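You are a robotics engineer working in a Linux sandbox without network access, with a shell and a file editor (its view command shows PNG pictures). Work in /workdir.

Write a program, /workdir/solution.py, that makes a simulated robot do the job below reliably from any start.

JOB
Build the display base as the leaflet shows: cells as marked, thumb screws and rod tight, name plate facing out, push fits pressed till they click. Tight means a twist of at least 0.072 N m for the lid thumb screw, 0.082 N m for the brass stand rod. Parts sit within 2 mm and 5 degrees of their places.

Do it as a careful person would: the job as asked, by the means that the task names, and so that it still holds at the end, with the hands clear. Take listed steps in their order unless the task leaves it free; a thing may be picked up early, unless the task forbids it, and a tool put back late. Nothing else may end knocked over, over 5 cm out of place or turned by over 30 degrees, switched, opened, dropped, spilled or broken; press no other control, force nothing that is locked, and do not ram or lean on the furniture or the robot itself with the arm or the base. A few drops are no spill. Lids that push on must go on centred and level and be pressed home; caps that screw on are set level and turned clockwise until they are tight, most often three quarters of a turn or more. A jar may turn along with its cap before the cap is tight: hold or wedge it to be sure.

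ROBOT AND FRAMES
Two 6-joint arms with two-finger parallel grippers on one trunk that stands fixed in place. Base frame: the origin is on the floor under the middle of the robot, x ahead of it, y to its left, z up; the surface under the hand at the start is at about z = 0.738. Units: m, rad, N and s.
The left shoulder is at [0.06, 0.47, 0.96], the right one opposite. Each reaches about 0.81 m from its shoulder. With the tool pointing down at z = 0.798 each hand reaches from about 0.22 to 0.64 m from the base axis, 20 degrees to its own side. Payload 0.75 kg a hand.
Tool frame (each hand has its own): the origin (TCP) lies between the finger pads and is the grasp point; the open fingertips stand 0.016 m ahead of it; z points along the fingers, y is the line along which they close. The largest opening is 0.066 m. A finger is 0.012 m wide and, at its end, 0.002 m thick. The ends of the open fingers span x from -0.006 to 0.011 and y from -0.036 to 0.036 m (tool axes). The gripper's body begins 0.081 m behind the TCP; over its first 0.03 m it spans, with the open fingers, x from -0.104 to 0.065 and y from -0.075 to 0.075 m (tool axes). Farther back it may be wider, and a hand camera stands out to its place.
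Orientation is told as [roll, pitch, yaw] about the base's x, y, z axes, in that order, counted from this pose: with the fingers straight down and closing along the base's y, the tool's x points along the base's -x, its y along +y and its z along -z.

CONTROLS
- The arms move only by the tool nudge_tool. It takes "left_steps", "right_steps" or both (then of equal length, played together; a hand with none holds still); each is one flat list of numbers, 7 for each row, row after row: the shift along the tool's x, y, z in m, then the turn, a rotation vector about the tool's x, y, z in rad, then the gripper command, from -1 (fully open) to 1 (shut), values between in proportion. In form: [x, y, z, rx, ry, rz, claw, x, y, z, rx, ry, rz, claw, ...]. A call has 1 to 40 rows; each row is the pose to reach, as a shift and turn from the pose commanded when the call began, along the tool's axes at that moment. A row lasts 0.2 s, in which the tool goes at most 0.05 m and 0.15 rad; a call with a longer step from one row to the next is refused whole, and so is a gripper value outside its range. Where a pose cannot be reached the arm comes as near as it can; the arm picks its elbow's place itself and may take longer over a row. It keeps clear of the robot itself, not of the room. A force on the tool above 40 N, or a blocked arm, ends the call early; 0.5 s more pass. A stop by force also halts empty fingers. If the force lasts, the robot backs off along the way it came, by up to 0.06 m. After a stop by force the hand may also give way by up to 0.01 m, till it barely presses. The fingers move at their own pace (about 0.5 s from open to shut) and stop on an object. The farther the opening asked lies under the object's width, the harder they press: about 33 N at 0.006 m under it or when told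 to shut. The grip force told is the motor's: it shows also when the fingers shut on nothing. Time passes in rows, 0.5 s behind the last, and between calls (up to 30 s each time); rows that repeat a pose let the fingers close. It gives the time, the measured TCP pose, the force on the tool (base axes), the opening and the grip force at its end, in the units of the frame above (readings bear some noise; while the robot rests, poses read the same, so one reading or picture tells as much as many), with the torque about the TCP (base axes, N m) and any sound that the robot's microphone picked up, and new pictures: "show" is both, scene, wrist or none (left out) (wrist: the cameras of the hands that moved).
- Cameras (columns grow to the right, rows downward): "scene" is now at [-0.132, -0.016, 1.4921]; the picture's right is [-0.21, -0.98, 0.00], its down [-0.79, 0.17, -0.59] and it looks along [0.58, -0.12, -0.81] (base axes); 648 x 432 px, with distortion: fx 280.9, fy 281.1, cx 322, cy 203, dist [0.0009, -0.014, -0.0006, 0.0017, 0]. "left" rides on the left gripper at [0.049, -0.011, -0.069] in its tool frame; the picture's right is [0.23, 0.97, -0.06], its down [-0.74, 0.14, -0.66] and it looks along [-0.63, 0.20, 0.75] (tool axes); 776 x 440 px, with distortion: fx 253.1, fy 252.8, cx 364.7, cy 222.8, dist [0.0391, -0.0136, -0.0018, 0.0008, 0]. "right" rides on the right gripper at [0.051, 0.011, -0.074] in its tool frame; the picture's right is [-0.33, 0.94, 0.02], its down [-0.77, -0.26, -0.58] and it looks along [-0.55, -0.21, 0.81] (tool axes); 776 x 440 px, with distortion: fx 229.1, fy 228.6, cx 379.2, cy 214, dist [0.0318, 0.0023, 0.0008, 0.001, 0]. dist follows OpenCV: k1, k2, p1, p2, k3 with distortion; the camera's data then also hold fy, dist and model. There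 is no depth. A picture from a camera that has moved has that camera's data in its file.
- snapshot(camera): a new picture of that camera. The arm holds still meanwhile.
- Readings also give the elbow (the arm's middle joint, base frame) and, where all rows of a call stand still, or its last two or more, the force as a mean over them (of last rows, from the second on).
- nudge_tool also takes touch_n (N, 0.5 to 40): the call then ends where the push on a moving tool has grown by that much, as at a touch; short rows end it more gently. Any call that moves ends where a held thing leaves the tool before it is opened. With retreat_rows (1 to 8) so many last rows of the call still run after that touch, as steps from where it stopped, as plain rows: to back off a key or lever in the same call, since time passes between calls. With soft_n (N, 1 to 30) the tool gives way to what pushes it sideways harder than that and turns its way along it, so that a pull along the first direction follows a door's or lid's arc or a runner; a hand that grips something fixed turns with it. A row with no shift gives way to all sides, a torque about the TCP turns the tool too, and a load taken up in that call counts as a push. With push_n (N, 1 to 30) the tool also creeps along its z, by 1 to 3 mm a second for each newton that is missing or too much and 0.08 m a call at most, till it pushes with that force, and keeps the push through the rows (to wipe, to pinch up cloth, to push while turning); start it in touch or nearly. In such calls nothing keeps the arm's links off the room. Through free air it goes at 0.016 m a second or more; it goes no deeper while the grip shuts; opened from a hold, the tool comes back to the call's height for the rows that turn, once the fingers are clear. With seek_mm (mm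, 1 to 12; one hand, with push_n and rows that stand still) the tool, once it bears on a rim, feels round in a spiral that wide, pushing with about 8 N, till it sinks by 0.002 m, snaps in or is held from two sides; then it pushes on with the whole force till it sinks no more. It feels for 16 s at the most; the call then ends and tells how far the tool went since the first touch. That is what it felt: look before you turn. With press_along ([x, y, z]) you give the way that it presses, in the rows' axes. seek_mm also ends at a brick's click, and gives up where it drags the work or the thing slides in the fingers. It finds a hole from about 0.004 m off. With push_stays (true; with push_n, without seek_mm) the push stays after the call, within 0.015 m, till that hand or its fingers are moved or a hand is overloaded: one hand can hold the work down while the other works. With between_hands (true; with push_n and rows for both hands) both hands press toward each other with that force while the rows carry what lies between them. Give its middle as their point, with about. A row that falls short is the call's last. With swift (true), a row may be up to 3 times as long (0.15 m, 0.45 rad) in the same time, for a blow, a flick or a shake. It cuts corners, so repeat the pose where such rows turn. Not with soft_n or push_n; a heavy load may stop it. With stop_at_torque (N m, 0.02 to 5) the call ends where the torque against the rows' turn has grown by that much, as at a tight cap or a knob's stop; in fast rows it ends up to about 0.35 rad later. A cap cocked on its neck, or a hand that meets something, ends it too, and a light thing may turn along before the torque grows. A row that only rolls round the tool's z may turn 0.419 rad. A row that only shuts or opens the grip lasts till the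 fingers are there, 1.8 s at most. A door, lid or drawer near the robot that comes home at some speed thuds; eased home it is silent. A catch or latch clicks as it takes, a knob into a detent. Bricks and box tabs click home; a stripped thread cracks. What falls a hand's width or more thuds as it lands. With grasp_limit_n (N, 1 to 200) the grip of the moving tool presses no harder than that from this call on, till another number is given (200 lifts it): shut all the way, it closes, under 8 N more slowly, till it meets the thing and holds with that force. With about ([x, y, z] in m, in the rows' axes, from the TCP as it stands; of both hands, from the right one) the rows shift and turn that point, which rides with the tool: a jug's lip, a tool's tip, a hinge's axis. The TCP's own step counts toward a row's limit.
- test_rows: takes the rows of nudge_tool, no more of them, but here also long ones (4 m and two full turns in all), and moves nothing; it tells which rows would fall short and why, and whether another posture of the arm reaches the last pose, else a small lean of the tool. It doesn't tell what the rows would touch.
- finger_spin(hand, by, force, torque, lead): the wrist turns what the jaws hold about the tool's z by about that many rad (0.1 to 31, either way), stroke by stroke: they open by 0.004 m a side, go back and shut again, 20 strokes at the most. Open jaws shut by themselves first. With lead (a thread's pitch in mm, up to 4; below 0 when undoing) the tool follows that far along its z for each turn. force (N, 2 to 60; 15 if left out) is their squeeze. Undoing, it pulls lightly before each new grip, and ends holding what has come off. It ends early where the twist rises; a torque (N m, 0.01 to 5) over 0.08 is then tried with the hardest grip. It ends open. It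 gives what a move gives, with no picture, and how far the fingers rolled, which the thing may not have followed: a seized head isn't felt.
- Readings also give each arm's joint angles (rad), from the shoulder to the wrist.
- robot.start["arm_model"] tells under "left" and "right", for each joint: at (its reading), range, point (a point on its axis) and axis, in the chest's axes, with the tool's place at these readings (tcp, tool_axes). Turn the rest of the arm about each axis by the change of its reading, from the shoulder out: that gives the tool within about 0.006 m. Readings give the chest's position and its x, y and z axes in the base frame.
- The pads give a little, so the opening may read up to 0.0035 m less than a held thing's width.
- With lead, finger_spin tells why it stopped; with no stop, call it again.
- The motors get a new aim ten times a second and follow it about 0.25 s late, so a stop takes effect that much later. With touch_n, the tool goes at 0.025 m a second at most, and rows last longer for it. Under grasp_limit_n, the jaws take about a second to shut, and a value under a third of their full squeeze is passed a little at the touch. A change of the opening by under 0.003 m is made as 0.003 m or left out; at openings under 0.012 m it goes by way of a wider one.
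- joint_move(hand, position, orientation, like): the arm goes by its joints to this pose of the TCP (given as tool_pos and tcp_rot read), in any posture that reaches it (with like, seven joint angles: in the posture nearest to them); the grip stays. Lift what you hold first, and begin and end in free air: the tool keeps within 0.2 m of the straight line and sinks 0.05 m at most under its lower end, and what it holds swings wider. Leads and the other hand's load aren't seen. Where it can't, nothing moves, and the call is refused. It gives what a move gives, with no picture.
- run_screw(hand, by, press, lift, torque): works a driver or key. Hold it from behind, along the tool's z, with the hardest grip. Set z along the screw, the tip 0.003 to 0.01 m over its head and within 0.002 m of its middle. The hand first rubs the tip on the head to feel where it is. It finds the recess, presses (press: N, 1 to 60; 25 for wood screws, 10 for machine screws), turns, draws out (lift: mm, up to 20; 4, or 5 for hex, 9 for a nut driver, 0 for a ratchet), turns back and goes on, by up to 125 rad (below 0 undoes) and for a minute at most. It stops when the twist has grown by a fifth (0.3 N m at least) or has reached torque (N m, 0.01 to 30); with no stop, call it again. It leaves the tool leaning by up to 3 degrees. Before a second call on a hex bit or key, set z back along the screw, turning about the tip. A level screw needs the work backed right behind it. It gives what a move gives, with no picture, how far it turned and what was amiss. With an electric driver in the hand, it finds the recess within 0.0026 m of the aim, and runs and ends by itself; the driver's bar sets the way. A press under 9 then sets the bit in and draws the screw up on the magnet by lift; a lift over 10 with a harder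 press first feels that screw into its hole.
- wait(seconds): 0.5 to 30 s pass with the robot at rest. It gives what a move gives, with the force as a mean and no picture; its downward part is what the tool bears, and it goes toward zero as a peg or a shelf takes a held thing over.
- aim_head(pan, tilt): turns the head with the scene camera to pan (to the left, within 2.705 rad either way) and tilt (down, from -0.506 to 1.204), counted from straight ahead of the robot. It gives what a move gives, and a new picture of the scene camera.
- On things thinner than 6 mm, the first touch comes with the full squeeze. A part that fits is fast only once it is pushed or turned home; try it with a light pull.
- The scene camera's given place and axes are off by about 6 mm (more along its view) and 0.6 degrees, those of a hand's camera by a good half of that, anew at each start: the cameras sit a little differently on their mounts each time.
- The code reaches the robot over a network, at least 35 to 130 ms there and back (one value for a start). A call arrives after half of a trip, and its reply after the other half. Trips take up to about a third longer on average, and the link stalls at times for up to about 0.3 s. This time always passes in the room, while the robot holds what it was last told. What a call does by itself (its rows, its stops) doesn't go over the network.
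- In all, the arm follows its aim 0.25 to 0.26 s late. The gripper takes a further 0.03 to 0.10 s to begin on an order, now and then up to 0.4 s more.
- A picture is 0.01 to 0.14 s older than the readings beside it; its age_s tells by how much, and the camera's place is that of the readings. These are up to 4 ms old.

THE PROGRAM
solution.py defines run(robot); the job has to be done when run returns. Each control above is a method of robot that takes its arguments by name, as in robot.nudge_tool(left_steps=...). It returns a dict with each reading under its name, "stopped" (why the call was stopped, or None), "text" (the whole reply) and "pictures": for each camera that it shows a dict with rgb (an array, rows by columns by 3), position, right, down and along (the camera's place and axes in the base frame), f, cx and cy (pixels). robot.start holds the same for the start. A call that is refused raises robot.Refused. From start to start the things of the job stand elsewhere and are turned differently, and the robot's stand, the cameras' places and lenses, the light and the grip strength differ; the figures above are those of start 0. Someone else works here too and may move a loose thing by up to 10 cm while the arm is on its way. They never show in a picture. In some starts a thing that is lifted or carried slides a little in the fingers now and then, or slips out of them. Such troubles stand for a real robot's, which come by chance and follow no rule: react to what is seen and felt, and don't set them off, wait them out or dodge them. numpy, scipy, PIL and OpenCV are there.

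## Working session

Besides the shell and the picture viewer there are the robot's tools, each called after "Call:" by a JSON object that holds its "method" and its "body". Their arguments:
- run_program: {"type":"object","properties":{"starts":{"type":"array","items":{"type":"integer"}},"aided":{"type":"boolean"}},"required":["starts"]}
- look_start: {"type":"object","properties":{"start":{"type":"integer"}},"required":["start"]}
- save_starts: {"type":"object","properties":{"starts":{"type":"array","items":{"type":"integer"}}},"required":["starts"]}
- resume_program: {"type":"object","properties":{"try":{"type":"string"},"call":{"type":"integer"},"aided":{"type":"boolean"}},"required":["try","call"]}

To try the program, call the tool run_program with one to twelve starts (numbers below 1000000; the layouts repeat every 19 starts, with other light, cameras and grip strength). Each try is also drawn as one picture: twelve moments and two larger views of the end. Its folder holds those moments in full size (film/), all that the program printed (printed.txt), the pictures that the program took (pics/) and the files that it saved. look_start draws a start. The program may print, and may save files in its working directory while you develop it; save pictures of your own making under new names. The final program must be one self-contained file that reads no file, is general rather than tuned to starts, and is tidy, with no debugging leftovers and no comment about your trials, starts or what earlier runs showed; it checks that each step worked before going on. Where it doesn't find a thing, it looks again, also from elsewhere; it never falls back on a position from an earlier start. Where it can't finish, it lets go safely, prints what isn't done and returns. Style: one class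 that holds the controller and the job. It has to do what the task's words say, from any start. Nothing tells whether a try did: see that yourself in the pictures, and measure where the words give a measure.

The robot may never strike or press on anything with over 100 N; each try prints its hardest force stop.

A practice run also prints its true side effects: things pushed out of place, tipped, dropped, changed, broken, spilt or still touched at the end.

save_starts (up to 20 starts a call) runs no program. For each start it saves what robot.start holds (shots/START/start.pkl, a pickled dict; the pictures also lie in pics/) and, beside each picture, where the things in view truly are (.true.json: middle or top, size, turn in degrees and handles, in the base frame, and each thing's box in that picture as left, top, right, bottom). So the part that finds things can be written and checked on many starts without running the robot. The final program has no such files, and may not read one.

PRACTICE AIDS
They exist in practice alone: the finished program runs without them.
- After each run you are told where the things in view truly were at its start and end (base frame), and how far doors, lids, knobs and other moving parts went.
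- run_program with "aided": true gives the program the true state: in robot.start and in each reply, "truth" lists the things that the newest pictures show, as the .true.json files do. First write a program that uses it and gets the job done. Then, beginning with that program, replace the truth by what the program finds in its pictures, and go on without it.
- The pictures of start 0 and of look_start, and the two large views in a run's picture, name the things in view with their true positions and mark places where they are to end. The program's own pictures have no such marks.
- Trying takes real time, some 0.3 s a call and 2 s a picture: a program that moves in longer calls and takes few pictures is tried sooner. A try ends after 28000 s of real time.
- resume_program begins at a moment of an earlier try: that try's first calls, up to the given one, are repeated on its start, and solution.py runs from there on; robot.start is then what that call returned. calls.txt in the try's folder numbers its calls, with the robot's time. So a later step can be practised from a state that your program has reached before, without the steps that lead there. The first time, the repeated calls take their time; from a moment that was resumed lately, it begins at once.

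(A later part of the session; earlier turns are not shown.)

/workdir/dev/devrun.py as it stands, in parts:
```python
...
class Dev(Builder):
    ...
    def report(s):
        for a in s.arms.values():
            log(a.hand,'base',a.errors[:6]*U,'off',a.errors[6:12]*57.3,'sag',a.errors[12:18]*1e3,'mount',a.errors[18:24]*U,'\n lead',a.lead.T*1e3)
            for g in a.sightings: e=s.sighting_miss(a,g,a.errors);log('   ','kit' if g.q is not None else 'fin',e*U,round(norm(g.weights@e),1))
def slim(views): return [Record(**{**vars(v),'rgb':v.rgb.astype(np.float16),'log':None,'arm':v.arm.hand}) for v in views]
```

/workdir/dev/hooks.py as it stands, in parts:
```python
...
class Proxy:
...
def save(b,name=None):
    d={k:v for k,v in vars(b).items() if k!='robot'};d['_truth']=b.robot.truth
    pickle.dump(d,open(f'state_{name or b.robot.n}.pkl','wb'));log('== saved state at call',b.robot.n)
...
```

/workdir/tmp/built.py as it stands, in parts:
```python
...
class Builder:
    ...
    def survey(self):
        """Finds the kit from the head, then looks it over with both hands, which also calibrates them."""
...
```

```bash
cd /workdir && cat src/e_find.py src/m_motion.py
```

```text
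# ---------------------------------------------------------------- finding things

def plan_view(view, xs, ys, z, pitch):
    """The picture as a map of the level z: the places of its cells, their pixels and their colours."""
    x, y = np.meshgrid(np.arange(*xs, pitch), np.arange(*ys, pitch))
    places = np.stack([x, y, np.full_like(x, z)], -1)
    pixels = project(view, places)
    return places, pixels, between_pixels(view.rgb, pixels)


def moved_view(view, T):
    return Record(**{**vars(view), "pose": T @ view.pose})


def find_kit(view):
    """Finds the bright oblong mat with the box from the head: the kit's pose, its scale and the share of edges met."""
    level, scale, pitch = 0.747, 0.96, 4 * MM
    size = np.array([800, 300]) * scale * MM / pitch
    guesses = []
    for yaw in np.arange(-130, -49, 2) * DEG:
        places, _, rgb = plan_view(moved_view(view, pose(rz(-yaw))), (-0.9, 0.9), (0, 0.9), level, pitch)
        red = np.log(rgb[..., 0] + 12)
        inner, edge, outer = (cv2.boxFilter(red, -1, tuple((size + ring).astype(int) | 1), normalize=False)
                              for ring in (-14, 0, 14))
        score = (edge - inner) / (size.prod() - (size - 14).prod()) - (outer - edge) / ((size + 14).prod() - size.prod())
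        guesses.append((score.max(), yaw, places.reshape(-1, 3)[score.argmax()]))
    _, yaw, middle = max(guesses, key=lambda guess: guess[0])
    kit = pose(rz(yaw)) @ pose(p=middle + (0, 20 * MM, 0))
    models = solid(box_shapes(), scale), solid(mat_shapes(), scale)
    eye = view.pose[:3, 3]
    for rough in (1, 0.4):
        doubt = np.c_[spread((10, 6, 0), (0.4, 0.4, 1.5), kit), np.r_[0.025 * (kit[:3, 3] - eye), 0, 0, 0]]
        result = fit([view], [(model, kit) for model in models], [], kit[:3, 3], rough * doubt, 3)
        kit = result.move @ kit
    stretch = (eye[2] - level) / (eye[2] - kit[2, 3])
    return pose(rz(math.atan2(kit[1, 0], kit[0, 0])), eye + stretch * (kit[:3, 3] - eye)), scale * stretch, result.share


def find_leaflet(view):
    """The leaflet that leans back behind the mat, as a list of obstacles."""
    places, _, rgb = plan_view(view, (-0.4, 0.36), (-0.1, 0.42), TABLE_LEVEL * MM, 4 * MM)
    red = rgb[..., 0]
    bright = (red > 0.7 * np.median(red[places[..., 1] < 0.1])) & (places[..., 1] > 0.145)
    bright = ndimage.binary_opening(ndimage.binary_closing(bright, np.ones((1, 25))), np.ones((2, 15)))
    if not bright.any():
        return []
    low, high = places[bright].min(0), places[bright].max(0)
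    board = solid([block("white", (low[0] / MM - 20, high[0] / MM + 20), (0, 60), (0, 330))], 1)
    return [(board, pose(rx(-33 * DEG), (0, low[1], low[2])))]


SURVEY_SPOTS = ((60, -20), (20, 100), (30, -120), (190, -110), (330, -110), (420, -20), (320, 80), (170, 90), (80, 0))


# ---------------------------------------------------------------- the controller

DROOP = np.array([0, 0.00236, 0.0026, 0.015, 0.015, 0])
FRICTION = np.array([0.003, 0.0135, 0.0055, 0.0035, 0.003, 0.003])
STIFFNESS = np.array([130.0, 265, 227, 78, 44, 10])
PARK = {"left": (0.24, 0.55, 1.03), "right": (0.24, -0.62, 1.03)}
# What is learnt of an arm: its base (shift, turn), joint zeros, sag, camera mount (shift, turn) and the kit's scale.
ERROR_SIZES = np.r_[[12 * MM] * 3, 0.1 * DEG, 0.1 * DEG, 0.8 * DEG, np.array([1.5, 0.7, 0.7, 3, 2, 3]) * DEG,
                    0, 0.0005, 0.0015, 0.005, 0.005, 0, [5 * MM] * 3, [0.5 * DEG] * 3, 0.015]


class Setback(Exception):
    """A step did not work out."""


class Builder:
    """The controller and the job. All poses are in the frame of the kit unless they are named as read."""

    def __init__(self, robot):
        self.robot = robot
        self.arms = {hand: Record(hand=hand, claw=-1.0, load=None, errors=np.zeros(len(ERROR_SIZES)),
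                                  sizes=ERROR_SIZES.copy(), sightings=[], doubt=np.diag(ERROR_SIZES),
                                  lead=np.c_[np.zeros(6), FRICTION], parked=False,
                                  lead_doubt=np.eye(2) * (0.4 * FRICTION[:, None, None]) ** 2) for hand in HANDS}
        self.parts, self.furniture, self.heard = [], [], ""
        self.take(robot.start)

    # ------------------------------------------------------------ readings

    def take(self, reply):
        for arm in self.arms.values():
            arm.read = read_pose(reply, arm.hand)
            arm.q = joints_for(arm.hand, arm.read)
            arm.width = reply[arm.hand + "_width"]
            arm.force = np.array(reply[arm.hand + "_wrist_force"])
        self.heard += " ".join(line for line in reply.get("text", "").lower().splitlines() if "sound" in line)
        return reply

    def base(self, errors):
        """The robot's base frame, as seen from the kit."""
        return stepped(np.eye(4), errors[:6]) @ inv(self.kit)

    def tool(self, arm, q=None, errors=None):
        """Where the tool truly is when the joints read q."""
        q, errors = arm.q if q is None else q, arm.errors if errors is None else errors
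        return self.base(errors) @ forward(arm.hand, q + errors[6:12] + errors[12:18] * weight_torques(q))

    def joints(self, arm, T):
        """The readings at which the tool truly is at T, or None where it can't get."""
        q = joints_for(arm.hand, inv(self.base(arm.errors)) @ T)
        if q is None:
            return None
        q = q - arm.errors[6:12]
        q = q - arm.errors[12:18] * weight_torques(q)
        q[5] = wrap(q[5])
        return q if (q > JOINT_LOW).all() and (q < JOINT_HIGH).all() else None

    def mount(self, arm, errors=None):
        """The hand camera's pose in the tool's frame."""
        return stepped(arm.mount, (arm.errors if errors is None else errors)[18:24])

    # ------------------------------------------------------------ moving

    def jump(self, arm, T):
        """Moves in free air to a pose as read; afterwards the commanded pose is known."""
        orientation = Rotation.from_matrix(T[:3, :3] @ POINTING_DOWN).as_euler("xyz")
        self.take(self.robot.joint_move(hand=arm.hand, position=T[:3, 3].tolist(), orientation=orientation.tolist()))
        arm.aim = joints_for(arm.hand, T)

    def send(self, arm, aims, **options):
        """Commands joint angles one after the other, in as many rows and calls as it takes."""
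        rows = [arm.aim]
        for aim in aims:
            step = step_between(forward(arm.hand, rows[-1]), forward(arm.hand, aim))
            count = int(max(norm(step[:3]) / 0.045, norm(step[3:]) / 0.14)) + 1
            rows += list(np.linspace(rows[-1], aim, count + 1)[1:])
        for first in range(1, len(rows), 40):
            back = inv(forward(arm.hand, arm.aim))
            steps = [np.r_[step_between(np.eye(4), back @ forward(arm.hand, row)), arm.claw] for row in rows[first:first + 40]]
            reply = self.take(self.robot.nudge_tool(**{arm.hand + "_steps": np.ravel(steps).tolist()}, **options))
            arm.aim = rows[first:first + 40][-1]
            if reply["stopped"]:
                arm.aim = self.resting_aim(arm, arm.q)
                return reply["stopped"]
        return None

    def resting_aim(self, arm, q):
        """The command that holds the joints at q without leaning on their friction."""
        return q - DROOP * weight_torques(q) + arm.lead[:, 0]

    def follow(self, arm, path, learn=True, **options):
        """Leads the joints along a path, each command running ahead by the friction of the joints that are to move."""
        start, aims = arm.q, []
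        for before, q in zip([start, *path], path):
            moving = (abs(path[-1] - start) > 0.0003) | (abs(q - before) > 0.0003)
            way = np.sign(q - before) * moving
            aims.append(self.resting_aim(arm, q) + way * arm.lead[:, 1])
        stopped = self.send(arm, aims + aims[-1:], **options)
        if stopped:
            raise Setback(f"the {arm.hand} arm was stopped: {stopped}")
        if learn:
            steady = (np.sign(np.diff([start, *path], axis=0)[-6:]) == way).all(0)
            self.learn_friction(arm, start, way * steady)

    def learn_friction(self, arm, start, way):
        """Updates each joint's lead (middle and half width of its dead band) from where it came to rest."""
        arm.lead_doubt += np.diag([1, 0.1]) * (0.0002 ** 2 + 0.0012 ** 2 * min(norm(arm.q - start), 1))
        for j in np.flatnonzero(way):
            surprise = arm.aim[j] - self.resting_aim(arm, arm.q)[j] - way[j] * arm.lead[j, 1]
            row = np.array([1, way[j]])
            variance = row @ arm.lead_doubt[j] @ row + 0.002 ** 2
            gain = arm.lead_doubt[j] @ row / variance
            arm.lead[j] += gain * np.clip(surprise, -0.008, 0.008)
            arm.lead_doubt[j] -= np.outer(gain, gain) * variance
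        arm.lead = np.clip(arm.lead, np.c_[np.full(6, -0.015), 0.1 * FRICTION], np.c_[np.full(6, 0.015), 2.2 * FRICTION])

    def eased(self, arm, corners, speed=0.04):
        """Rows along a line of joint angles, starting and ending gently; speed is in m a row."""
        corners = np.array(corners)
        lengths = [max(norm(step[:3]), 0.3 * norm(step[3:]), 1e-6)
                   for step in (arm_frames(arm.hand, (a + b) / 2)[1] @ (b - a) for a, b in zip(corners, corners[1:]))]
        marks = np.r_[0, np.cumsum(lengths)]
        left, rows = 0.0, []
        while left < marks[-1]:
            rows.append([np.interp(marks[-1] - left, marks, joint) for joint in corners.T])
            left += min(speed, 0.0015 + 0.7 * left, 0.004 + 0.5 * (marks[-1] - left))
        return list(np.array(rows[::-1]))

    def line(self, arm, A, B):
        """Joint angles along the straight way from one pose of the tool to another, or None."""
        step = step_between(A, B)
        count = int(max(norm(step[:3]) / 0.01, norm(step[3:]) / 0.1)) + 1
        path = [self.joints(arm, stepped(A, step * k / count)) for k in range(1, count + 1)]
        if any(q is None for q in path) or abs(np.diff(path, axis=0)).max(initial=0) > 1:
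            return None
        return path

    def slide(self, arm, T, speed=0.02, **options):
        """Moves the tool straight to a pose nearby."""
        path = self.line(arm, self.tool(arm), T)
        if path is None or abs(path[0] - arm.q).max() > 1:
            raise Setback(f"the {arm.hand} arm can't reach that far")
        self.follow(arm, self.eased(arm, [arm.q, *path], speed), **options)

    def settle(self, arm, T, point, tolerance=0.25 * MM, tries=5):
        """Moves the tool straight to a pose and corrects it until a point of the tool is where it should be."""
        for _ in range(tries):
            now = self.tool(arm)
            miss = (apply(T, point) - apply(now, point)) * (1, 1, 0.5)
            if norm(miss) < tolerance and norm(step_between(now, T)[3:]) < 20 * tolerance:
                return
            self.slide(arm, T)

    # ------------------------------------------------------------ keeping clear

    def scenery(self, *without):
        """All that stands on the table, as (model, pose) pairs."""
        held = [arm.load for arm in self.arms.values()]
        return [(thing.model, thing.pose) for thing in (self.mat, self.box, *self.parts)
                if not any(thing is other for other in (*without, *held))]

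    def clearance(self, arm, T, limit):
        """How near the hand and its load come to anything, with the tool at T."""
        movers = hand_at(T, arm.width)
        if arm.load:
            movers.append((arm.load.model, T @ arm.load.in_hand))
        return gap_between(movers, self.scenery() + self.furniture, limit)

    def raised(self, arm, T, height):
        """Joint angles along a way from T up to a height, drawn in toward the shoulder where the arm is too short."""
        rise = max(height - T[2, 3], 0)
        inward = unit((apply(self.base(arm.errors), SHOULDER[arm.hand]) - T[:3, 3]) * (1, 1, 0))
        for pull in (0, 0.2, 0.5, -0.4):
            path = self.line(arm, T, shifted(T, rise * (UP + pull * inward))) if rise else []
            if path is not None:
                return path
        return None

    def travel(self, arm, T):
        """Takes the tool to a pose in free air, over whatever stands between."""
        goal, here = self.joints(arm, T), self.tool(arm)
        if goal is None:
            raise Setback(f"the {arm.hand} arm can't reach that far")
        enough = min(self.clearance(arm, end, 0.025) for end in (here, T)) - 2 * MM
        routes = []
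        for height in (0, 0.09, 0.13, 0.17, 0.22, 0.27, 0.33):
            up, down = self.raised(arm, here, height), self.raised(arm, T, height)
            if up is None or down is None:
                continue
            up, down = [arm.q, *up], [*down[::-1], goal]
            across = np.linspace(up[-1], down[0], int(abs((up[-1] - down[0]) * (3, 3, 3, 1.5, 1.5, 0.7)).max() / 0.1) + 3)
            gap = min(self.clearance(arm, self.tool(arm, q), 0.025) for q in [*up[::2], *across, *down[::2]])
            routes.append((gap, [*up, *across[1:-1], *down]))
            if gap >= enough:
                break
        gap, route = max(routes, key=lambda route: route[0])
        if gap < min(enough, 6 * MM):
            raise Setback(f"the {arm.hand} arm finds no free way")
        arm.parked = False
        self.follow(arm, self.eased(arm, route))

    def park(self, arm):
        if not arm.parked:
            self.travel(arm, inv(self.kit) @ pose(POINTING_DOWN, PARK[arm.hand]))
            arm.parked = True

    def call_up(self, arm):
        """Gives the table to one arm."""
        for other in self.arms.values():
            if other is not arm:
                self.park(other)
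        return arm
```

```bash
cd /workdir && cat src/n_look.py src/o_plan.py; cat dev/hooks.py dev/devrun.py dev/mock.py
```

```text
    # ------------------------------------------------------------ looking

    def look(self, arm):
        """A new picture from a hand's camera, placed where the camera truly is."""
        view = make_view(self.robot.snapshot(camera=arm.hand)["pictures"][arm.hand])
        self.place_view(arm, view, arm.q, arm.width)
        return view

    def place_view(self, arm, view, q, width):
        view.arm, view.q, view.width, view.tool = arm, q, width, self.tool(arm, q)
        view.pose, view.cover = view.tool @ self.mount(arm), fingers_at(view.tool, width)

    def sighting_miss(self, arm, sighting, errors):
        """How far a camera pose that was measured lies from the one that the errors give."""
        camera, stretch = self.mount(arm, errors), 1.0
        if sighting.q is not None:
            camera = self.tool(arm, sighting.q, errors) @ camera
            stretch = arm.scale * (1 + errors[24]) / sighting.scale
        pivot = pose(p=stretch * sighting.pivot)
        return step_between(pivot, camera @ inv(pose(sighting.camera, stretch * sighting.camera[:3, 3])) @ pivot)

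    def sighting_slopes(self, arm, sighting, steps):
        miss = self.sighting_miss(arm, sighting, arm.errors)
        return miss, np.array([100 * (self.sighting_miss(arm, sighting, arm.errors + step / 100) - miss) for step in steps.T]).T

    def calibrate(self, arm, view):
        """Learns from where a picture shows the fingers and the kit how the arm's readings err."""
        known = [(self.box.model, self.box.pose), (self.mat.model, self.mat.pose)]
        ray = unit(view.tool[:3, 3] - view.pose[:3, 3])
        trials = ((None, moved_view(view, inv(view.tool)), fingers_at(np.eye(4), view.width), [], np.zeros(3)),
                  (view.q, view, known, self.scenery(self.box, self.mat), view.pose[:3, 3] - ray * view.pose[2, 3] / ray[2]))
        trials[0][1].cover = []
        for q, seen, things, others, pivot in trials:
            sighting = Record(q=q, camera=seen.pose, pivot=pivot, scale=self.scale)
            slopes = self.sighting_slopes(arm, sighting, arm.doubt)[1]
            doubt = np.linalg.cholesky(slopes @ slopes.T + spread(1, 0.3) ** 2)
            for rough in (1, 0.3):
                result = fit([moved_view(seen, sighting.camera @ inv(seen.pose))], things, others, pivot,
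                             rough * doubt + (1 - rough) * spread(1.5, 0.5))
                sighting.camera = inv(result.move) @ sighting.camera
            good = result.share > 0.55 and result.count > 60
            if good:
                sighting.weights = np.linalg.inv(np.linalg.cholesky(result.covariance + spread(0.2, 0.06) ** 2))
                arm.sightings.append(sighting)
        for _ in range(2):
            weight, pull = np.eye(len(arm.sizes)), arm.errors / (arm.sizes + 1e-12)
            for sighting in arm.sightings:
                miss, slopes = (sighting.weights @ a for a in self.sighting_slopes(arm, sighting, np.diag(arm.sizes)))
                trust = 1 / (1 + miss @ miss / 20) if hasattr(sighting, "used") else 1.0
                weight, pull, sighting.used = weight + trust * slopes.T @ slopes, pull + trust * slopes.T @ miss, True
            arm.errors = arm.errors - arm.sizes * np.linalg.solve(weight, pull)
        arm.doubt = arm.sizes[:, None] * np.linalg.cholesky(np.linalg.inv(weight))
        if arm.sizes[24]:
            self.set_scale(arm.scale * (1 + arm.errors[24]))
        return good

    def set_scale(self, scale):
        self.scale = scale
        self.mat = Record(kind="mat", model=solid(mat_shapes(), scale), pose=np.eye(4))
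        self.box = Record(kind="box", model=solid(box_shapes(), scale), pose=np.eye(4))

    def vantage(self, arm, point, distance, lowest, earlier=()):
        """A pose of the tool from which its camera sees a point well, unlike the earlier postures given."""
        random = np.random.default_rng(len(earlier))
        mount, options = self.mount(arm), []
        sight = unit(mount[:3, :3] @ (0, -0.3, 1) * (1, 0.3, 1))
        for _ in range(500):
            R = turn(np.r_[random.normal(size=2) * 0.35, 0]) @ rz(random.uniform(0, 2 * math.pi)) @ POINTING_DOWN
            far = distance * random.uniform(1, 1.25)
            T = pose(R, point - R @ (mount[:3, 3] + far * sight))
            q = self.joints(arm, T)
            if q is not None and T[2, 3] > lowest and R[2, 2] < -0.7:
                novelty = min([norm((q - other) * (1, 1, 1, 2, 1, 0.7)) for other in earlier] + [1.3])
                cost = 5 * (R @ sight)[2] + 2 * far / distance - novelty + 0.1 * norm(q - arm.q) + 3 * max(0.7 - q[2], 0)
                options.append((cost, len(options), T))
        for _, _, T in sorted(options):
            if self.clearance(arm, T, 0.03) >= 0.025:
                return T
        return None

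    def survey(self):
        """Finds the kit from the head, then looks it over with both hands, which also calibrates them."""
        for arm in self.arms.values():
            arm.mount = inv(arm.read) @ make_view(self.robot.start["pictures"][arm.hand]).pose
            self.jump(arm, pose(POINTING_DOWN, PARK[arm.hand]))
            arm.parked = True
        for pan, tilt in ((-0.1, 0.9), (0.2, 1.0), (-0.4, 0.8)):
            view = make_view(self.take(self.robot.aim_head(pan=pan, tilt=tilt))["pictures"]["scene"])
            self.kit, scale, share = find_kit(view)
            if share > 0.45:
                break
        else:
            raise Setback("the kit is not to be seen")
        self.set_scale(scale)
        self.furniture = find_leaflet(moved_view(view, inv(self.kit)))
        views = []
        for hand, side in (("right", 1), ("left", -1)):
            arm = self.call_up(self.arms[hand])
            arm.scale = self.scale
            arm.sizes[24] *= not views
            postures, good = [], 0
            for x, y in SURVEY_SPOTS:
                T = self.vantage(arm, np.array([side * x, y, 0]) * MM, 0.26, 0.2 if good else 0.23, postures)
                if T is not None:
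                    self.travel(arm, T)
                    postures.append(arm.q)
                    views.append(self.look(arm))
                    good += self.calibrate(arm, views[-1])
            if good < 3:
                raise Setback(f"the {hand} hand's camera does not make out the kit")
            arm.scale, arm.sizes[24], arm.errors[24] = self.scale, 0, 0
        for view in views:
            self.place_view(view.arm, view, view.q, view.width)
        return views

    # ------------------------------------------------------------ choosing grasps

    def grasps(self, kind):
        """All ways to take a part: the tool's turn in the part's frame and what GRIPS tells."""
        return [Record(R=rz(angle * DEG) @ ry(pitch * DEG) @ POINTING_DOWN, point=np.array(point) * self.scale * MM,
                       width=width * self.scale * MM, depths=np.array(depths) * MM, cost=0.1 * rank)
                for rank, (point, angles, width, depths) in enumerate(GRIPS[kind])
                for angle in angles for pitch in np.arange(-135, 136, 7.5)]

    def grasp_pose(self, grasp, P, depth):
        """The pose of the tool that grips a part lying at P."""
        return P @ pose(grasp.R, grasp.point) @ pose(p=depth * UP - TIP)

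    def strain(self, q, T):
        """How awkward a posture is."""
        tilt = math.acos(np.clip(-T[2, 2], -1, 1))
        return (tilt ** 2 + 0.3 * tilt + 3 * max(0.75 - q[2], 0) + 3 * max(0.5 - q[4], 0)
                + 2 * max(abs(q[5]) - 2.7, 0) + 0.02 * abs(q[5]))

    def station(self, part, P, margin=4 * MM):
        """How each arm can hold a part at P, as {(hand, grasp): [(cost, part pose)]}, leaving obstacles for later."""
        fold, ways = SYMMETRY[part.kind], {}
        poses = [P @ pose(rz(2 * math.pi * k / fold)) for k in range(fold)]
        for (number, grasp), S in itertools.product(enumerate(self.grasps(part.kind)), poses):
            _, slant, rise = S[2, :3] @ grasp.R
            if rise < 0.05 and abs(slant) < 0.55:
                T = self.grasp_pose(grasp, S, grasp.depths[0])
                for arm in self.arms.values():
                    q = self.joints(arm, T)
                    if q is not None and q[2] > 0.5 and abs(q[5]) < 2.95:
                        ways.setdefault((arm.hand, number), []).append((self.strain(q, T) + 4 * slant ** 2, S))
        return Record(pose=P, margin=margin, checked={}, obstacles=self.scenery(part) + self.furniture,
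                      ways={key: sorted(way, key=lambda option: option[0]) for key, way in ways.items()})

    def clear_way(self, station, key, grasp, depth):
        """The cheapest way of a station for one arm and grasp in which the hand has room: (cost, part pose) or None."""
        if (key, depth) not in station.checked:
            arm, best = self.arms[key[0]], None
            for cost, S in station.ways[key]:
                if best and cost >= best[0]:
                    break
                T = self.grasp_pose(grasp, S, depth)
                room = self.room(T, grasp.width + 2 * station.margin, station.obstacles)
                if room < 0.8 * MM:
                    room, cost = self.room(T, grasp.width + 3.5 * MM, station.obstacles), cost + 0.6
                cost += 0.2 * max(2 - room / MM, 0)
                if room > 0.3 * MM and (not best or cost < best[0]) and self.line(arm, T, shifted(T, 0.05 * UP)):
                    best = (cost, S)
            station.checked[key, depth] = best
        return station.checked[key, depth]

    def room(self, T, width, obstacles):
        """The gap left round the hand at T and on its way up from there; its body needs more than its fingers."""
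        gap = 3 * MM
        for rise in (0, 0.012, 0.035):
            *fingers, body = hand_at(shifted(T, rise * UP), width)
            gap = min(gap_between([body], obstacles, gap + 4 * MM) - 4 * MM, gap_between(fingers, obstacles, gap))
            if gap < 0:
                break
        return gap

    def link(self, part, start, end):
        """The best single grasp that takes a part from one station to another, or None."""
        grasps, best = self.grasps(part.kind), None
        keys = sorted((start.ways[key][0][0] + end.ways[key][0][0] + grasps[key[1]].cost, key)
                      for key in start.ways if key in end.ways)
        for least, key in keys:
            grasp = grasps[key[1]]
            for rank, depth in enumerate(grasp.depths):
                if best and least + 0.15 * rank + 0.05 >= best.cost:
                    break
                own = hand_at(self.grasp_pose(grasp, np.eye(4), depth), grasp.width + 8 * MM)
                if gap_between(own, [(part.model, np.eye(4))], MM) < 0.6 * MM:
                    continue
                pick = self.clear_way(start, key, grasp, depth)
                place = pick and self.clear_way(end, key, grasp, depth)
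                if place and (not best or pick[0] + place[0] + grasp.cost + 0.15 * rank < best.cost):
                    best = Record(cost=pick[0] + place[0] + grasp.cost + 0.15 * rank, arm=self.arms[key[0]], grasp=grasp,
                                  depth=depth, start=pick[1], end=place[1], final=True)
        return best

    def free_spots(self, part):
        """Places on the mat with room to put a part down, those within easy reach of both arms first."""
        shoulders = np.array([apply(inv(self.kit), SHOULDER[hand])[:2] for hand in HANDS])
        size = norm(part.model.high - part.model.low) / 2
        x, y = np.meshgrid(np.arange(-0.36, 0.37, 0.015), np.arange(-0.135, 0.1, 0.015))
        spots = np.c_[x.ravel(), y.ravel(), np.full(x.size, MM)]
        room = np.minimum(0.4 * self.scale - abs(spots[:, 0]), 0.15 * self.scale - abs(spots[:, 1] + 0.02)) + 0.01
        spots = apply(self.mat.pose, spots)
        for model, T in self.scenery(part):
            points = apply(T, model.frame)
            points = points[points[:, 2] > MM, :2][::2]
            room = np.minimum(room, norm(spots[:, None, :2] - points).min(1, initial=1))
        cost = norm(spots[:, None, :2] - shoulders).max(1) + 4 * np.maximum(size + 0.03 - room, 0)
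        chosen = []
        for spot in spots[np.argsort(cost)][room[np.argsort(cost)] > size + 0.005]:
            if len(chosen) < 5 and all(norm(spot - other) > 0.06 for other in chosen):
                chosen.append(spot * (1, 1, 0))
        return chosen

    def route(self, part, goal):
        """The next carry toward a goal: straight there, or else to a spot from which one more carry will do."""
        start, end = self.station(part, part.pose), self.station(part, goal, 2.5 * MM)
        best = self.link(part, start, end)
        for spot in self.free_spots(part):
            if best and best.cost < (1.9 if best.final else 5):
                break
            for rest in rest_poses(part.kind, self.scale, 8):
                between = self.station(part, shifted(rest, spot))
                first = self.link(part, start, between)
                second = first and self.link(part, between, end)
                if second and (not best or 0.6 * first.cost + second.cost + 0.7 < best.cost):
                    best = first
                    best.cost, best.final = 0.6 * first.cost + second.cost + 0.7, False
            if best:
                break
        if not best:
            raise Setback(f"no grasp takes the {part.kind} to its place")
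        return best

"""development wrapper: builds the sources, logs calls, saves and restores the controller state"""
import glob,sys,time,pickle,os,types,json,traceback
os.environ['OMP_NUM_THREADS']=os.environ['OPENBLAS_NUM_THREADS']='1'
def source(): return ''.join(open(f).read() for f in sorted(glob.glob('/workdir/src/*.py')))
def module(path=None):
    m=types.ModuleType('built');sys.modules['built']=m;t=source();path=path or '/workdir/tmp/built.py';open(path,'w').write(t)
    exec(compile(t,path,'exec'),m.__dict__);m.cv2.setNumThreads(1);m.np.set_printoptions(precision=2,suppress=True,linewidth=200);return m
class Proxy:
    def __init__(s,robot,n=0): s._r=robot;s.n=n;s.start=robot.start;s.Refused=robot.Refused;s.truth={};s.last=robot.start;s.wall=0;s.note(robot.start)
    def note(s,r):
        t=r.get('truth')
        if t:
            for x in (t if isinstance(t,list) else t['things']):
                if 'size' in x:
                    L=s.truth.setdefault(x['name'],[]);L[:]=[u for u in L if sum((a-b)**2 for a,b in zip(u['centre'],x['centre']))>.01**2]+[x]
    def __getattr__(s,k):
        f=getattr(s._r,k)
        def g(**kw):
            t=time.time()
            try: r=f(**kw)
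            finally: s.n+=1;s.wall+=time.time()-t
            s.note(r)
            if 'left_width' in r: s.last=r
            s.reply=r
            return r
        return g
def log(*a):
    with open('log.txt','a') as f: print(*a,file=f)
def save(b,name=None):
    d={k:v for k,v in vars(b).items() if k!='robot'};d['_truth']=b.robot.truth
    pickle.dump(d,open(f'state_{name or b.robot.n}.pkl','wb'));log('== saved state at call',b.robot.n)
def restore(cls,robot,path,n):
    b=cls.__new__(cls);d=pickle.load(open(path,'rb'));b.robot=Proxy(robot,n);b.robot.truth=d.pop('_truth');vars(b).update(d);return b
from hooks import *
m=module(os.path.abspath('built.py'));globals().update({k:v for k,v in vars(m).items() if k[0]!='_'})
U=np.array([1e3,1e3,1e3,57.3,57.3,57.3])
class Dev(Builder):
    def follow(s,arm,path,**kw):
        q0=arm.q
        try: super().follow(arm,path,**kw)
        finally:
            log(f' [{s.robot.n}] follow',arm.hand[0],len(path),'to',s.tool(arm)[:3,3]*1e3,'miss',step_between(s.tool(arm,path[-1]),s.tool(arm))*U,'F',arm.force)
            with open('servo.pkl','ab') as f: pickle.dump((arm.hand,q0,path,arm.aim,arm.q,arm.lead.copy()),f)
    def calibrate(s,arm,view):
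        t=time.time();A=s.tool(arm);g=super().calibrate(arm,view)
        log(f' [{s.robot.n}] calib',g,step_between(A,s.tool(arm))*U,'scale %.4f'%s.scale,'%.1fs'%(time.time()-t));return g
    def report(s):
        for a in s.arms.values():
            log(a.hand,'base',a.errors[:6]*U,'off',a.errors[6:12]*57.3,'sag',a.errors[12:18]*1e3,'mount',a.errors[18:24]*U,'\n lead',a.lead.T*1e3)
            for g in a.sightings: e=s.sighting_miss(a,g,a.errors);log('   ','kit' if g.q is not None else 'fin',e*U,round(norm(g.weights@e),1))
def slim(views): return [Record(**{**vars(v),'rgb':v.rgb.astype(np.float16),'log':None,'arm':v.arm.hand}) for v in views]
from hooks import *
NAMES={'base lid':'lid','name plate':'plate','battery cell':'cell','dimmer board':'board','flasher module':'flasher','lid thumb screw':'screw','dimmer cap':'cap','uplight lamp':'lamp','brass stand rod':'rod','hull mount':'mount'}
def truths(st):
    L=[]
    for c in ('scene','left','right'):
        for t in json.load(open(f'/workdir/shots/{st%19}/pics/000_{c}.true.json'))['things']:
            if not any(t['name']==u['name'] and t['centre']==u['centre'] for u in L): L.append(t)
    return L
def true_kit(m,L):
    tr={t['name']:t for t in L};b=tr['display base box']
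    return m.pose(m.rz(b['yaw']*m.DEG),(*b['centre'][:2],b['foot_top_z'][0])),tr['display base board']['size'][0]/.8
def true_parts(m,L,s):
    K,_=true_kit(m,L);out=[];np=m.np
    for t in L:
        k=NAMES.get(t['name'])
        if not k: continue
        mod=m.solid(m.PART_SHAPES[k],s);R=m.rz(t['yaw']*m.DEG)
        if k=='cell': R=R@m.ry(np.pi/2)
        elif t['tilt']>50: R=R@m.rz(np.pi/2)@m.ry(np.pi/2)
        out.append(m.Record(kind=k,model=mod,pose=m.inv(K)@m.pose(R,t['centre'])@m.pose(p=-(mod.low+mod.high)/2),tilt=t['tilt'],seat=None))
    return out
def mock(m,st):
    L=truths(st);b=m.Builder(m.Record(start=pickle.load(open(f'/workdir/shots/{st}/start.pkl','rb'))));b.kit,s=true_kit(m,L);b.set_scale(s)
    b.parts=true_parts(m,L,s);v=m.make_view(b.robot.start['pictures']['scene']);b.furniture=m.find_leaflet(m.moved_view(v,m.inv(m.find_kit(v)[0])));return b
def load_run(m,run,name='survey'):
    np=m.np;b=m.Builder.__new__(m.Builder);d=pickle.load(open(f'/workdir/runs/{run}/state_{name}.pkl','rb'));d.pop('_truth');vars(b).update(d);b.set_scale(b.scale)
    V=pickle.load(open(f'/workdir/runs/{run}/views.pkl','rb'))
    for v in V: v.rgb=v.rgb.astype(np.float32);v.log=np.log(v.rgb+12);v.arm=b.arms[v.arm]
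    return b,V
```

```bash
cd /workdir && cat solution.py; ls runs; cat dev/core.py dev/dv.py mont.py; df -h . | tail -1; free -m; cat shots/0/pics/000_scene.true.json | head -c 6000
```

```text
import sys; sys.path.insert(0,'/workdir/dev')
from devrun import *
def run(robot):
    t=time.time();b=restore(Dev,robot,'/workdir/runs/007_start0/state_survey.pkl',37)
    a=b.call_up(b.arms['right']);tip=np.array([3.8,0,15.2])*MM;a.claw=1
    def st(n): log(n,'tip',apply(b.tool(a),tip)*1e3,'rot',step_between(T,b.tool(a))[3:]*57,'lead',(a.aim-a.q+DROOP*weight_torques(a.q))*1e3,'F',b.kit[:3,:3].T@b.robot.last.get('right_mean force',a.force),b.robot.last['right_moment'],b.robot.last['stopped'])
    for p,R in (((0,-.115),np.eye(3)),((-.09,-.115),turn([.3,.4,0]))):
        T=pose(R@rz(.5)@POINTING_DOWN,(*p,.0))@pose(p=-tip);b.travel(a,shifted(T,.05*UP));b.slide(a,shifted(T,.005*UP));st('above')
        q=b.joints(a,shifted(T,-.001*UP));J=arm_frames('right',q)[1]
        for F in (5,10,15,20,25,30,35):
            aim=q-DROOP*weight_torques(q)-J[2]*F/STIFFNESS;r=b.send(a,[aim]*3);st(F)
            if r: break
        b.slide(a,shifted(T,.03*UP),learn=False);st('up');b.slide(a,shifted(T,.004*UP));st('above')
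        r=b.send(a,[a.aim]*20,push_n=15,press_along=(-forward('right',a.aim)[2,:3]).tolist());st('push');log([l for l in b.robot.last['text'].splitlines() if l[:5] not in ('left_','right','chest','clock','head ')])
        r=b.send(a,[a.aim]*3);st('after')
        b.send(a,[b.resting_aim(a,b.joints(a,shifted(T,.06*UP)))]*3);st('up');b.jump(a,forward('right',a.aim));st('jump')
        b.slide(a,shifted(T,.015*UP))
        r=b.send(a,[b.resting_aim(a,b.joints(a,shifted(T,-.03*UP)))],touch_n=10);st('touch');log([l for l in b.robot.last['text'].splitlines() if l[:5] not in ('left_','right','chest','clock','head ')])
        b.send(a,[b.resting_aim(a,b.joints(a,shifted(T,.06*UP)))]*3);st('up');b.jump(a,forward('right',a.aim));st('jump')
    print('calls',b.robot.n,'time',time.time()-t,b.robot.wall)
002_start0
003_start0
004_start0
004_start13
005_start0
006_start0
007_start0
007_start13
008_start0
009_start0
010_start0
import glob,sys
for _f in sorted(glob.glob('/workdir/src/*.py')):
    if _f.split('/')[-1][0]<'m': exec(compile(open(_f).read(),_f,'exec'))
np.set_printoptions(precision=2,suppress=True,linewidth=170)
from dv import *
def tool(r,h): return pose(rz(r[h+'_tcp_rot'][2])@ry(r[h+'_tcp_rot'][1])@rx(r[h+'_tcp_rot'][0])@POINTING_DOWN,r[h+'_tool_pos'])
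def overlay(view,things,others=(),sc=2,crop=None,spacing=3,col=(0,255,0),gamma=1):
    x0,y0,x1,y1=crop or (0,0,view.rgb.shape[1],view.rgb.shape[0])
    x0=max(x0,0);y0=max(y0,0)
    im=cv2.resize((255*(view.rgb[y0:y1,x0:x1,::-1]/255)**gamma).astype(np.uint8),None,fx=sc,fy=sc,interpolation=cv2.INTER_CUBIC)
    if things:
        e=visible_edges(view,things,others,spacing)
        for p in e.pixel:
            u,v=((p-(x0,y0)+.5)*sc-.5).round().astype(int)
            if 0<=u<im.shape[1] and 0<=v<im.shape[0]:
                if sc>=4: cv2.circle(im,(int(u),int(v)),1,col,-1)
                else: im[v,u]=col
    return im
def ortho(view,T,s,xs,ys,z,res=5,step=10,gamma=1):
    X,Y=np.meshgrid(np.arange(xs[0]*res,xs[1]*res)/res,np.arange(ys[1]*res,ys[0]*res,-1)/res)
    uv=project(view,apply(T,np.stack([X,Y,X*0+z],-1)*s*MM))
    im=cv2.remap(view.rgb,uv.astype(np.float32),None,cv2.INTER_CUBIC)
    im=np.ascontiguousarray((255*(im.clip(0,255)/255)**gamma).astype(np.uint8)[...,::-1])
    for x in range(-(-xs[0]//step)*step,xs[1],step):
        u=int((x-xs[0])*res);cv2.putText(im,str(x),(u-10,10),0,.35,(0,255,255),1)
        for y in range(-(-ys[0]//step)*step,ys[1],step):
            v=int((ys[1]-y)*res);cv2.circle(im,(u,v),1,(255,255,0),-1)
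            if x<xs[0]+step: cv2.putText(im,str(y),(0,v+3),0,.35,(0,255,255),1)
    return im
FING=[solid(finger_shapes(k),1) for k in (-1,1)]
def fingers(T,w): return [(m,T@pose(p=(0,k*w/2,0))) for m,k in zip(FING,(-1,1))]
def fmask(view,T,w):
    g=np.stack(np.meshgrid(np.arange(0,view.rgb.shape[1],4),np.arange(0,view.rgb.shape[0],4)),-1)
    d=cast(fingers(T,w),view.pose[:3,3],rays_through(view,g.reshape(-1,2)))[0].reshape(g.shape[:2])
    m=cv2.dilate((d<1).astype(np.uint8),np.ones((3,3)))
    return cv2.resize(m,view.rgb.shape[1::-1],interpolation=cv2.INTER_NEAREST)==0
def stack(views,T,s,xs,ys,z,res=4,maxd=.25,minel=.55):
    X,Y=np.meshgrid(np.arange(xs[0]*res,xs[1]*res)/res,np.arange(ys[1]*res,ys[0]*res,-1)/res)
    P=apply(T,np.stack([X,Y,X*0+z],-1)*s*MM);L=[]
    for v in views:
        d=v.pose[:3,3]-P.mean((0,1))
        if norm(d)>maxd or unit(d)@T[:3,2]<minel: continue
        uv=project(v,P);im=cv2.remap(v.rgb,uv.astype(np.float32),None,cv2.INTER_CUBIC)
        im[~at_pixels(v.valid,uv)]=np.nan;L.append(im)
    import warnings;warnings.simplefilter('ignore')
    return np.nan_to_num(np.nanmean(L,0))
def grid(im,xs,ys,res,step,label=''):
    im=np.ascontiguousarray(im.clip(0,255).astype(np.uint8)[...,::-1])
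    for x in range(-(-xs[0]//step)*step,xs[1],step):
        u=int((x-xs[0])*res);cv2.putText(im,str(x),(u-10,10),0,.35,(0,255,255),1)
        for y in range(-(-ys[0]//step)*step,ys[1],step):
            v=int((ys[1]-y)*res);cv2.circle(im,(u,v),1,(255,255,0),-1)
            if x<xs[0]+step: cv2.putText(im,str(y),(0,v+3),0,.35,(0,255,255),1)
    cv2.putText(im,label,(25,im.shape[0]-8),0,.5,(255,0,255),2)
    return im
def focus(views,T,s,c,h,zs,size=300,step=5,**kw):
    xs=(c[0]-h,c[0]+h);ys=(c[1]-h,c[1]+h)
    zs=np.arange(zs[0],zs[1]+.1,.5)
    sc=[(np.array(np.gradient(stack(views,T,s,xs,ys,z,2,**kw),axis=(0,1)))**2).sum(axis=(0,3)).__pow__(1.5).mean() for z in zs]
    z=zs[np.argmax(sc)];res=size/(2*h)
    return grid(stack(views,T,s,xs,ys,z,res,**kw),xs,ys,res,step,f'z={z}')
import sys; sys.path.insert(0,'/workdir/dev'); sys.path.insert(0,'/workdir')
import cv2,numpy as np,pickle
from mont import mont
def zoom(rgb,x0,y0,x1,y1,sc,step=10,gamma=1.0):
    im=np.ascontiguousarray(rgb[y0:y1,x0:x1,::-1])
    if gamma!=1: im=(255*(im/255.)**gamma).astype(np.uint8)
    im=cv2.resize(im,None,fx=sc,fy=sc,interpolation=cv2.INTER_CUBIC)
    for x in range(-(-x0//step)*step,x1,step):
        u=int((x-x0+.5)*sc)
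        cv2.putText(im,str(x),(u-12,10),0,.33,(0,255,255),1)
        for y in range(-(-y0//step)*step,y1,step):
            v=int((y-y0+.5)*sc); cv2.circle(im,(u,v),1,(255,255,0),-1)
            if x<x0+step: cv2.putText(im,str(y),(0,v+3),0,.33,(0,255,255),1)
    return im
def load(run): return pickle.load(open(f'/workdir/runs/{run}/log.pkl','rb'))
def K_(c): return np.array([[c['f'],0,c['cx']],[0,c['fy'],c['cy']],[0,0,1]])
def ray(c,uv):
    n=cv2.undistortPoints(np.array(uv,float).reshape(-1,1,2),K_(c),np.array(c['dist'],float)).reshape(-1,2)
    d=np.c_[n,np.ones(len(n))];return d/np.linalg.norm(d,axis=1)[:,None]
def tri(O,Dr):
    A=sum(np.eye(3)-np.outer(d,d) for d in Dr);b=sum((np.eye(3)-np.outer(d,d))@o for o,d in zip(O,Dr))
    p=np.linalg.solve(A,b);return p,[round(float(np.linalg.norm(np.cross(p-o,d))*1000),2) for o,d in zip(O,Dr)]
import sys,cv2,numpy as np
def mont(files,out,cols=2,sc=1.0,rot=True,crop=None):
    ims=[]
    for f in files:
        im=cv2.imread(f) if isinstance(f,str) else f
        if crop: im=im[crop[1]:crop[3],crop[0]:crop[2]]
        if rot: im=im[::-1,::-1]
        im=cv2.resize(np.ascontiguousarray(im),None,fx=sc,fy=sc,interpolation=cv2.INTER_CUBIC if sc>1 else cv2.INTER_AREA)
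        if isinstance(f,str): cv2.putText(im,f.split('/')[-1][:-4],(3,14),0,0.5,(0,255,255),1)
        ims.append(im)
    h=max(i.shape[0] for i in ims);w=max(i.shape[1] for i in ims)
    rows=(len(ims)+cols-1)//cols
    M=np.zeros((rows*h,cols*w,3),np.uint8)
    for k,i in enumerate(ims): M[k//cols*h:k//cols*h+i.shape[0],k%cols*w:k%cols*w+i.shape[1]]=i
    cv2.imwrite(out,M)
if __name__=='__main__':
    import argparse
    a=argparse.ArgumentParser();a.add_argument('f',nargs='+');a.add_argument('-o',default='/workdir/tmp/a.png');a.add_argument('-c',type=int,default=2);a.add_argument('-s',type=float,default=1);a.add_argument('-n',action='store_true');a.add_argument('-k',default=None)
    a=a.parse_args();mont(a.f,a.o,a.c,a.s,not a.n,[int(v) for v in a.k.split(',')] if a.k else None)
/dev/vda        252G  2.0G   80G   3% /
               total        used        free      shared  buff/cache   available
Mem:            3984         333        3461          13         408        3651
Swap:              0           0           0
{"time_s": 0.0, "things": [{"name": "base lid", "centre": [0.566, -0.283, 0.755], "size": [0.175, 0.106, 0.018], "yaw": 95.0, "tilt": 0, "foot_top_z": [0.747, 0.764], "box": [328, 144, 383, 175]}, {"name": "name plate", "centre": [0.368, -0.329, 0.758], "size": [0.061, 0.003, 0.023], "yaw": 82.0, "tilt": 0, "foot_top_z": [0.747, 0.77], "box": [376, 195, 395, 200]}, {"name": "battery cell", "centre": [0.412, 0.286, 0.753], "size": [0.049, 0.014, 0.014], "yaw": 133.0, "tilt": 11, "foot_top_z": [0.745, 0.761], "box": [185, 213, 200, 226]}, {"name": "battery cell", "centre": [0.491, 0.169, 0.753], "size": [0.049, 0.014, 0.014], "yaw": -112.0, "tilt": 11, "foot_top_z": [0.745, 0.761], "box": [222, 191, 237, 197]}, {"name": "battery cell", "centre": [0.453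, 0.076, 0.754], "size": [0.049, 0.014, 0.014], "yaw": -96.0, "tilt": 3, "foot_top_z": [0.746, 0.762], "box": [251, 196, 267, 200]}, {"name": "dimmer board", "centre": [0.397, 0.209, 0.77], "size": [0.051, 0.074, 0.031], "yaw": 6.0, "tilt": 0, "foot_top_z": [0.754, 0.786], "box": [204, 209, 230, 229]}, {"name": "flasher module", "centre": [0.321, 0.22, 0.752], "size": [0.025, 0.014, 0.01], "yaw": -106.0, "tilt": 0, "foot_top_z": [0.747, 0.756], "box": [208, 239, 218, 244]}, {"name": "lid thumb screw", "centre": [0.426, -0.347, 0.754], "size": [0.016, 0.016, 0.023], "yaw": 75.0, "tilt": 90, "foot_top_z": [0.745, 0.764]}, {"name": "lid thumb screw", "centre": [0.388, -0.277, 0.754], "size": [0.016, 0.016, 0.023], "yaw": 176.0, "tilt": 90, "foot_top_z": [0.745, 0.764]}, {"name": "dimmer cap", "centre": [0.36, -0.229, 0.754], "size": [0.02, 0.02, 0.015], "yaw": 39.0, "tilt": 0, "foot_top_z": [0.747, 0.761], "box": [353, 202, 360, 209]}, {"name": "uplight lamp", "centre": [0.389, -0.205, 0.757], "size": [0.018, 0.018, 0.02], "yaw": 86.0, "tilt": 0, "foot_top_z": [0.747, 0.767], "box": [344, 196, 350, 203]}, {"name": "uplight lamp", "centre": [0.344, 0.143, 0.757], "size": [0.018, 0.018, 0.02], "yaw": -126.0, "tilt": 0, "foot_top_z": [0.747, 0.767], "box": [235, 226, 243, 233]}, {"name": "brass stand rod", "centre": [0.516, 0.249, 0.814], "size": [0.012, 0.012, 0.131], "yaw": 124.0, "tilt": 0, "foot_top_z": [0.749, 0.879]}, {"name": "hull mount", "centre": [0.584, 0.249, 0.76], "size": [0.031, 0.031, 0.026], "yaw": -144.0, "tilt": 0, "foot_top_z": [0.747, 0.773]}, {"name": "display base box", "centre": [0.488, -0.09, 0.763], "size": [0.186, 0.117, 0.033], "yaw": -86.0, "tilt": 0, "foot_top_z": [0.747, 0.78], "box": [276, 160, 338, 202]}, {"name": "display base board", "centre":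 [0.469, -0.091, 0.755], "size": [0.781, 0.293, 0.035], "yaw": -86.0, "tilt": 0, "foot_top_z": [0.738, 0.773], "box": [189, 139, 433, 255]}]}
```

View /workdir/start0/pics/000_scene.png

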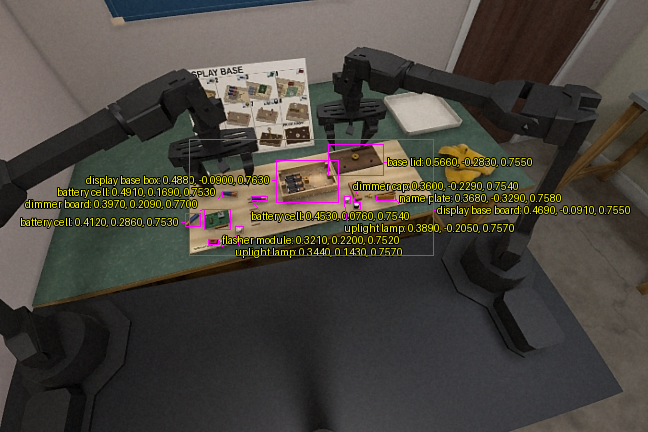

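```bash
cd /workdir && cat > solution.py <<'E'
import sys; sys.path.insert(0,'/workdir/dev')
from devrun import *
def run(robot):
    t=time.time();b=Dev(Proxy(robot));V=b.survey();b.report();save(b,'survey');pickle.dump(slim(V),open('views.pkl','wb'))
    print('calls',b.robot.n,'time %.0f'%(time.time()-t))
E
```

```text
(no output)
```

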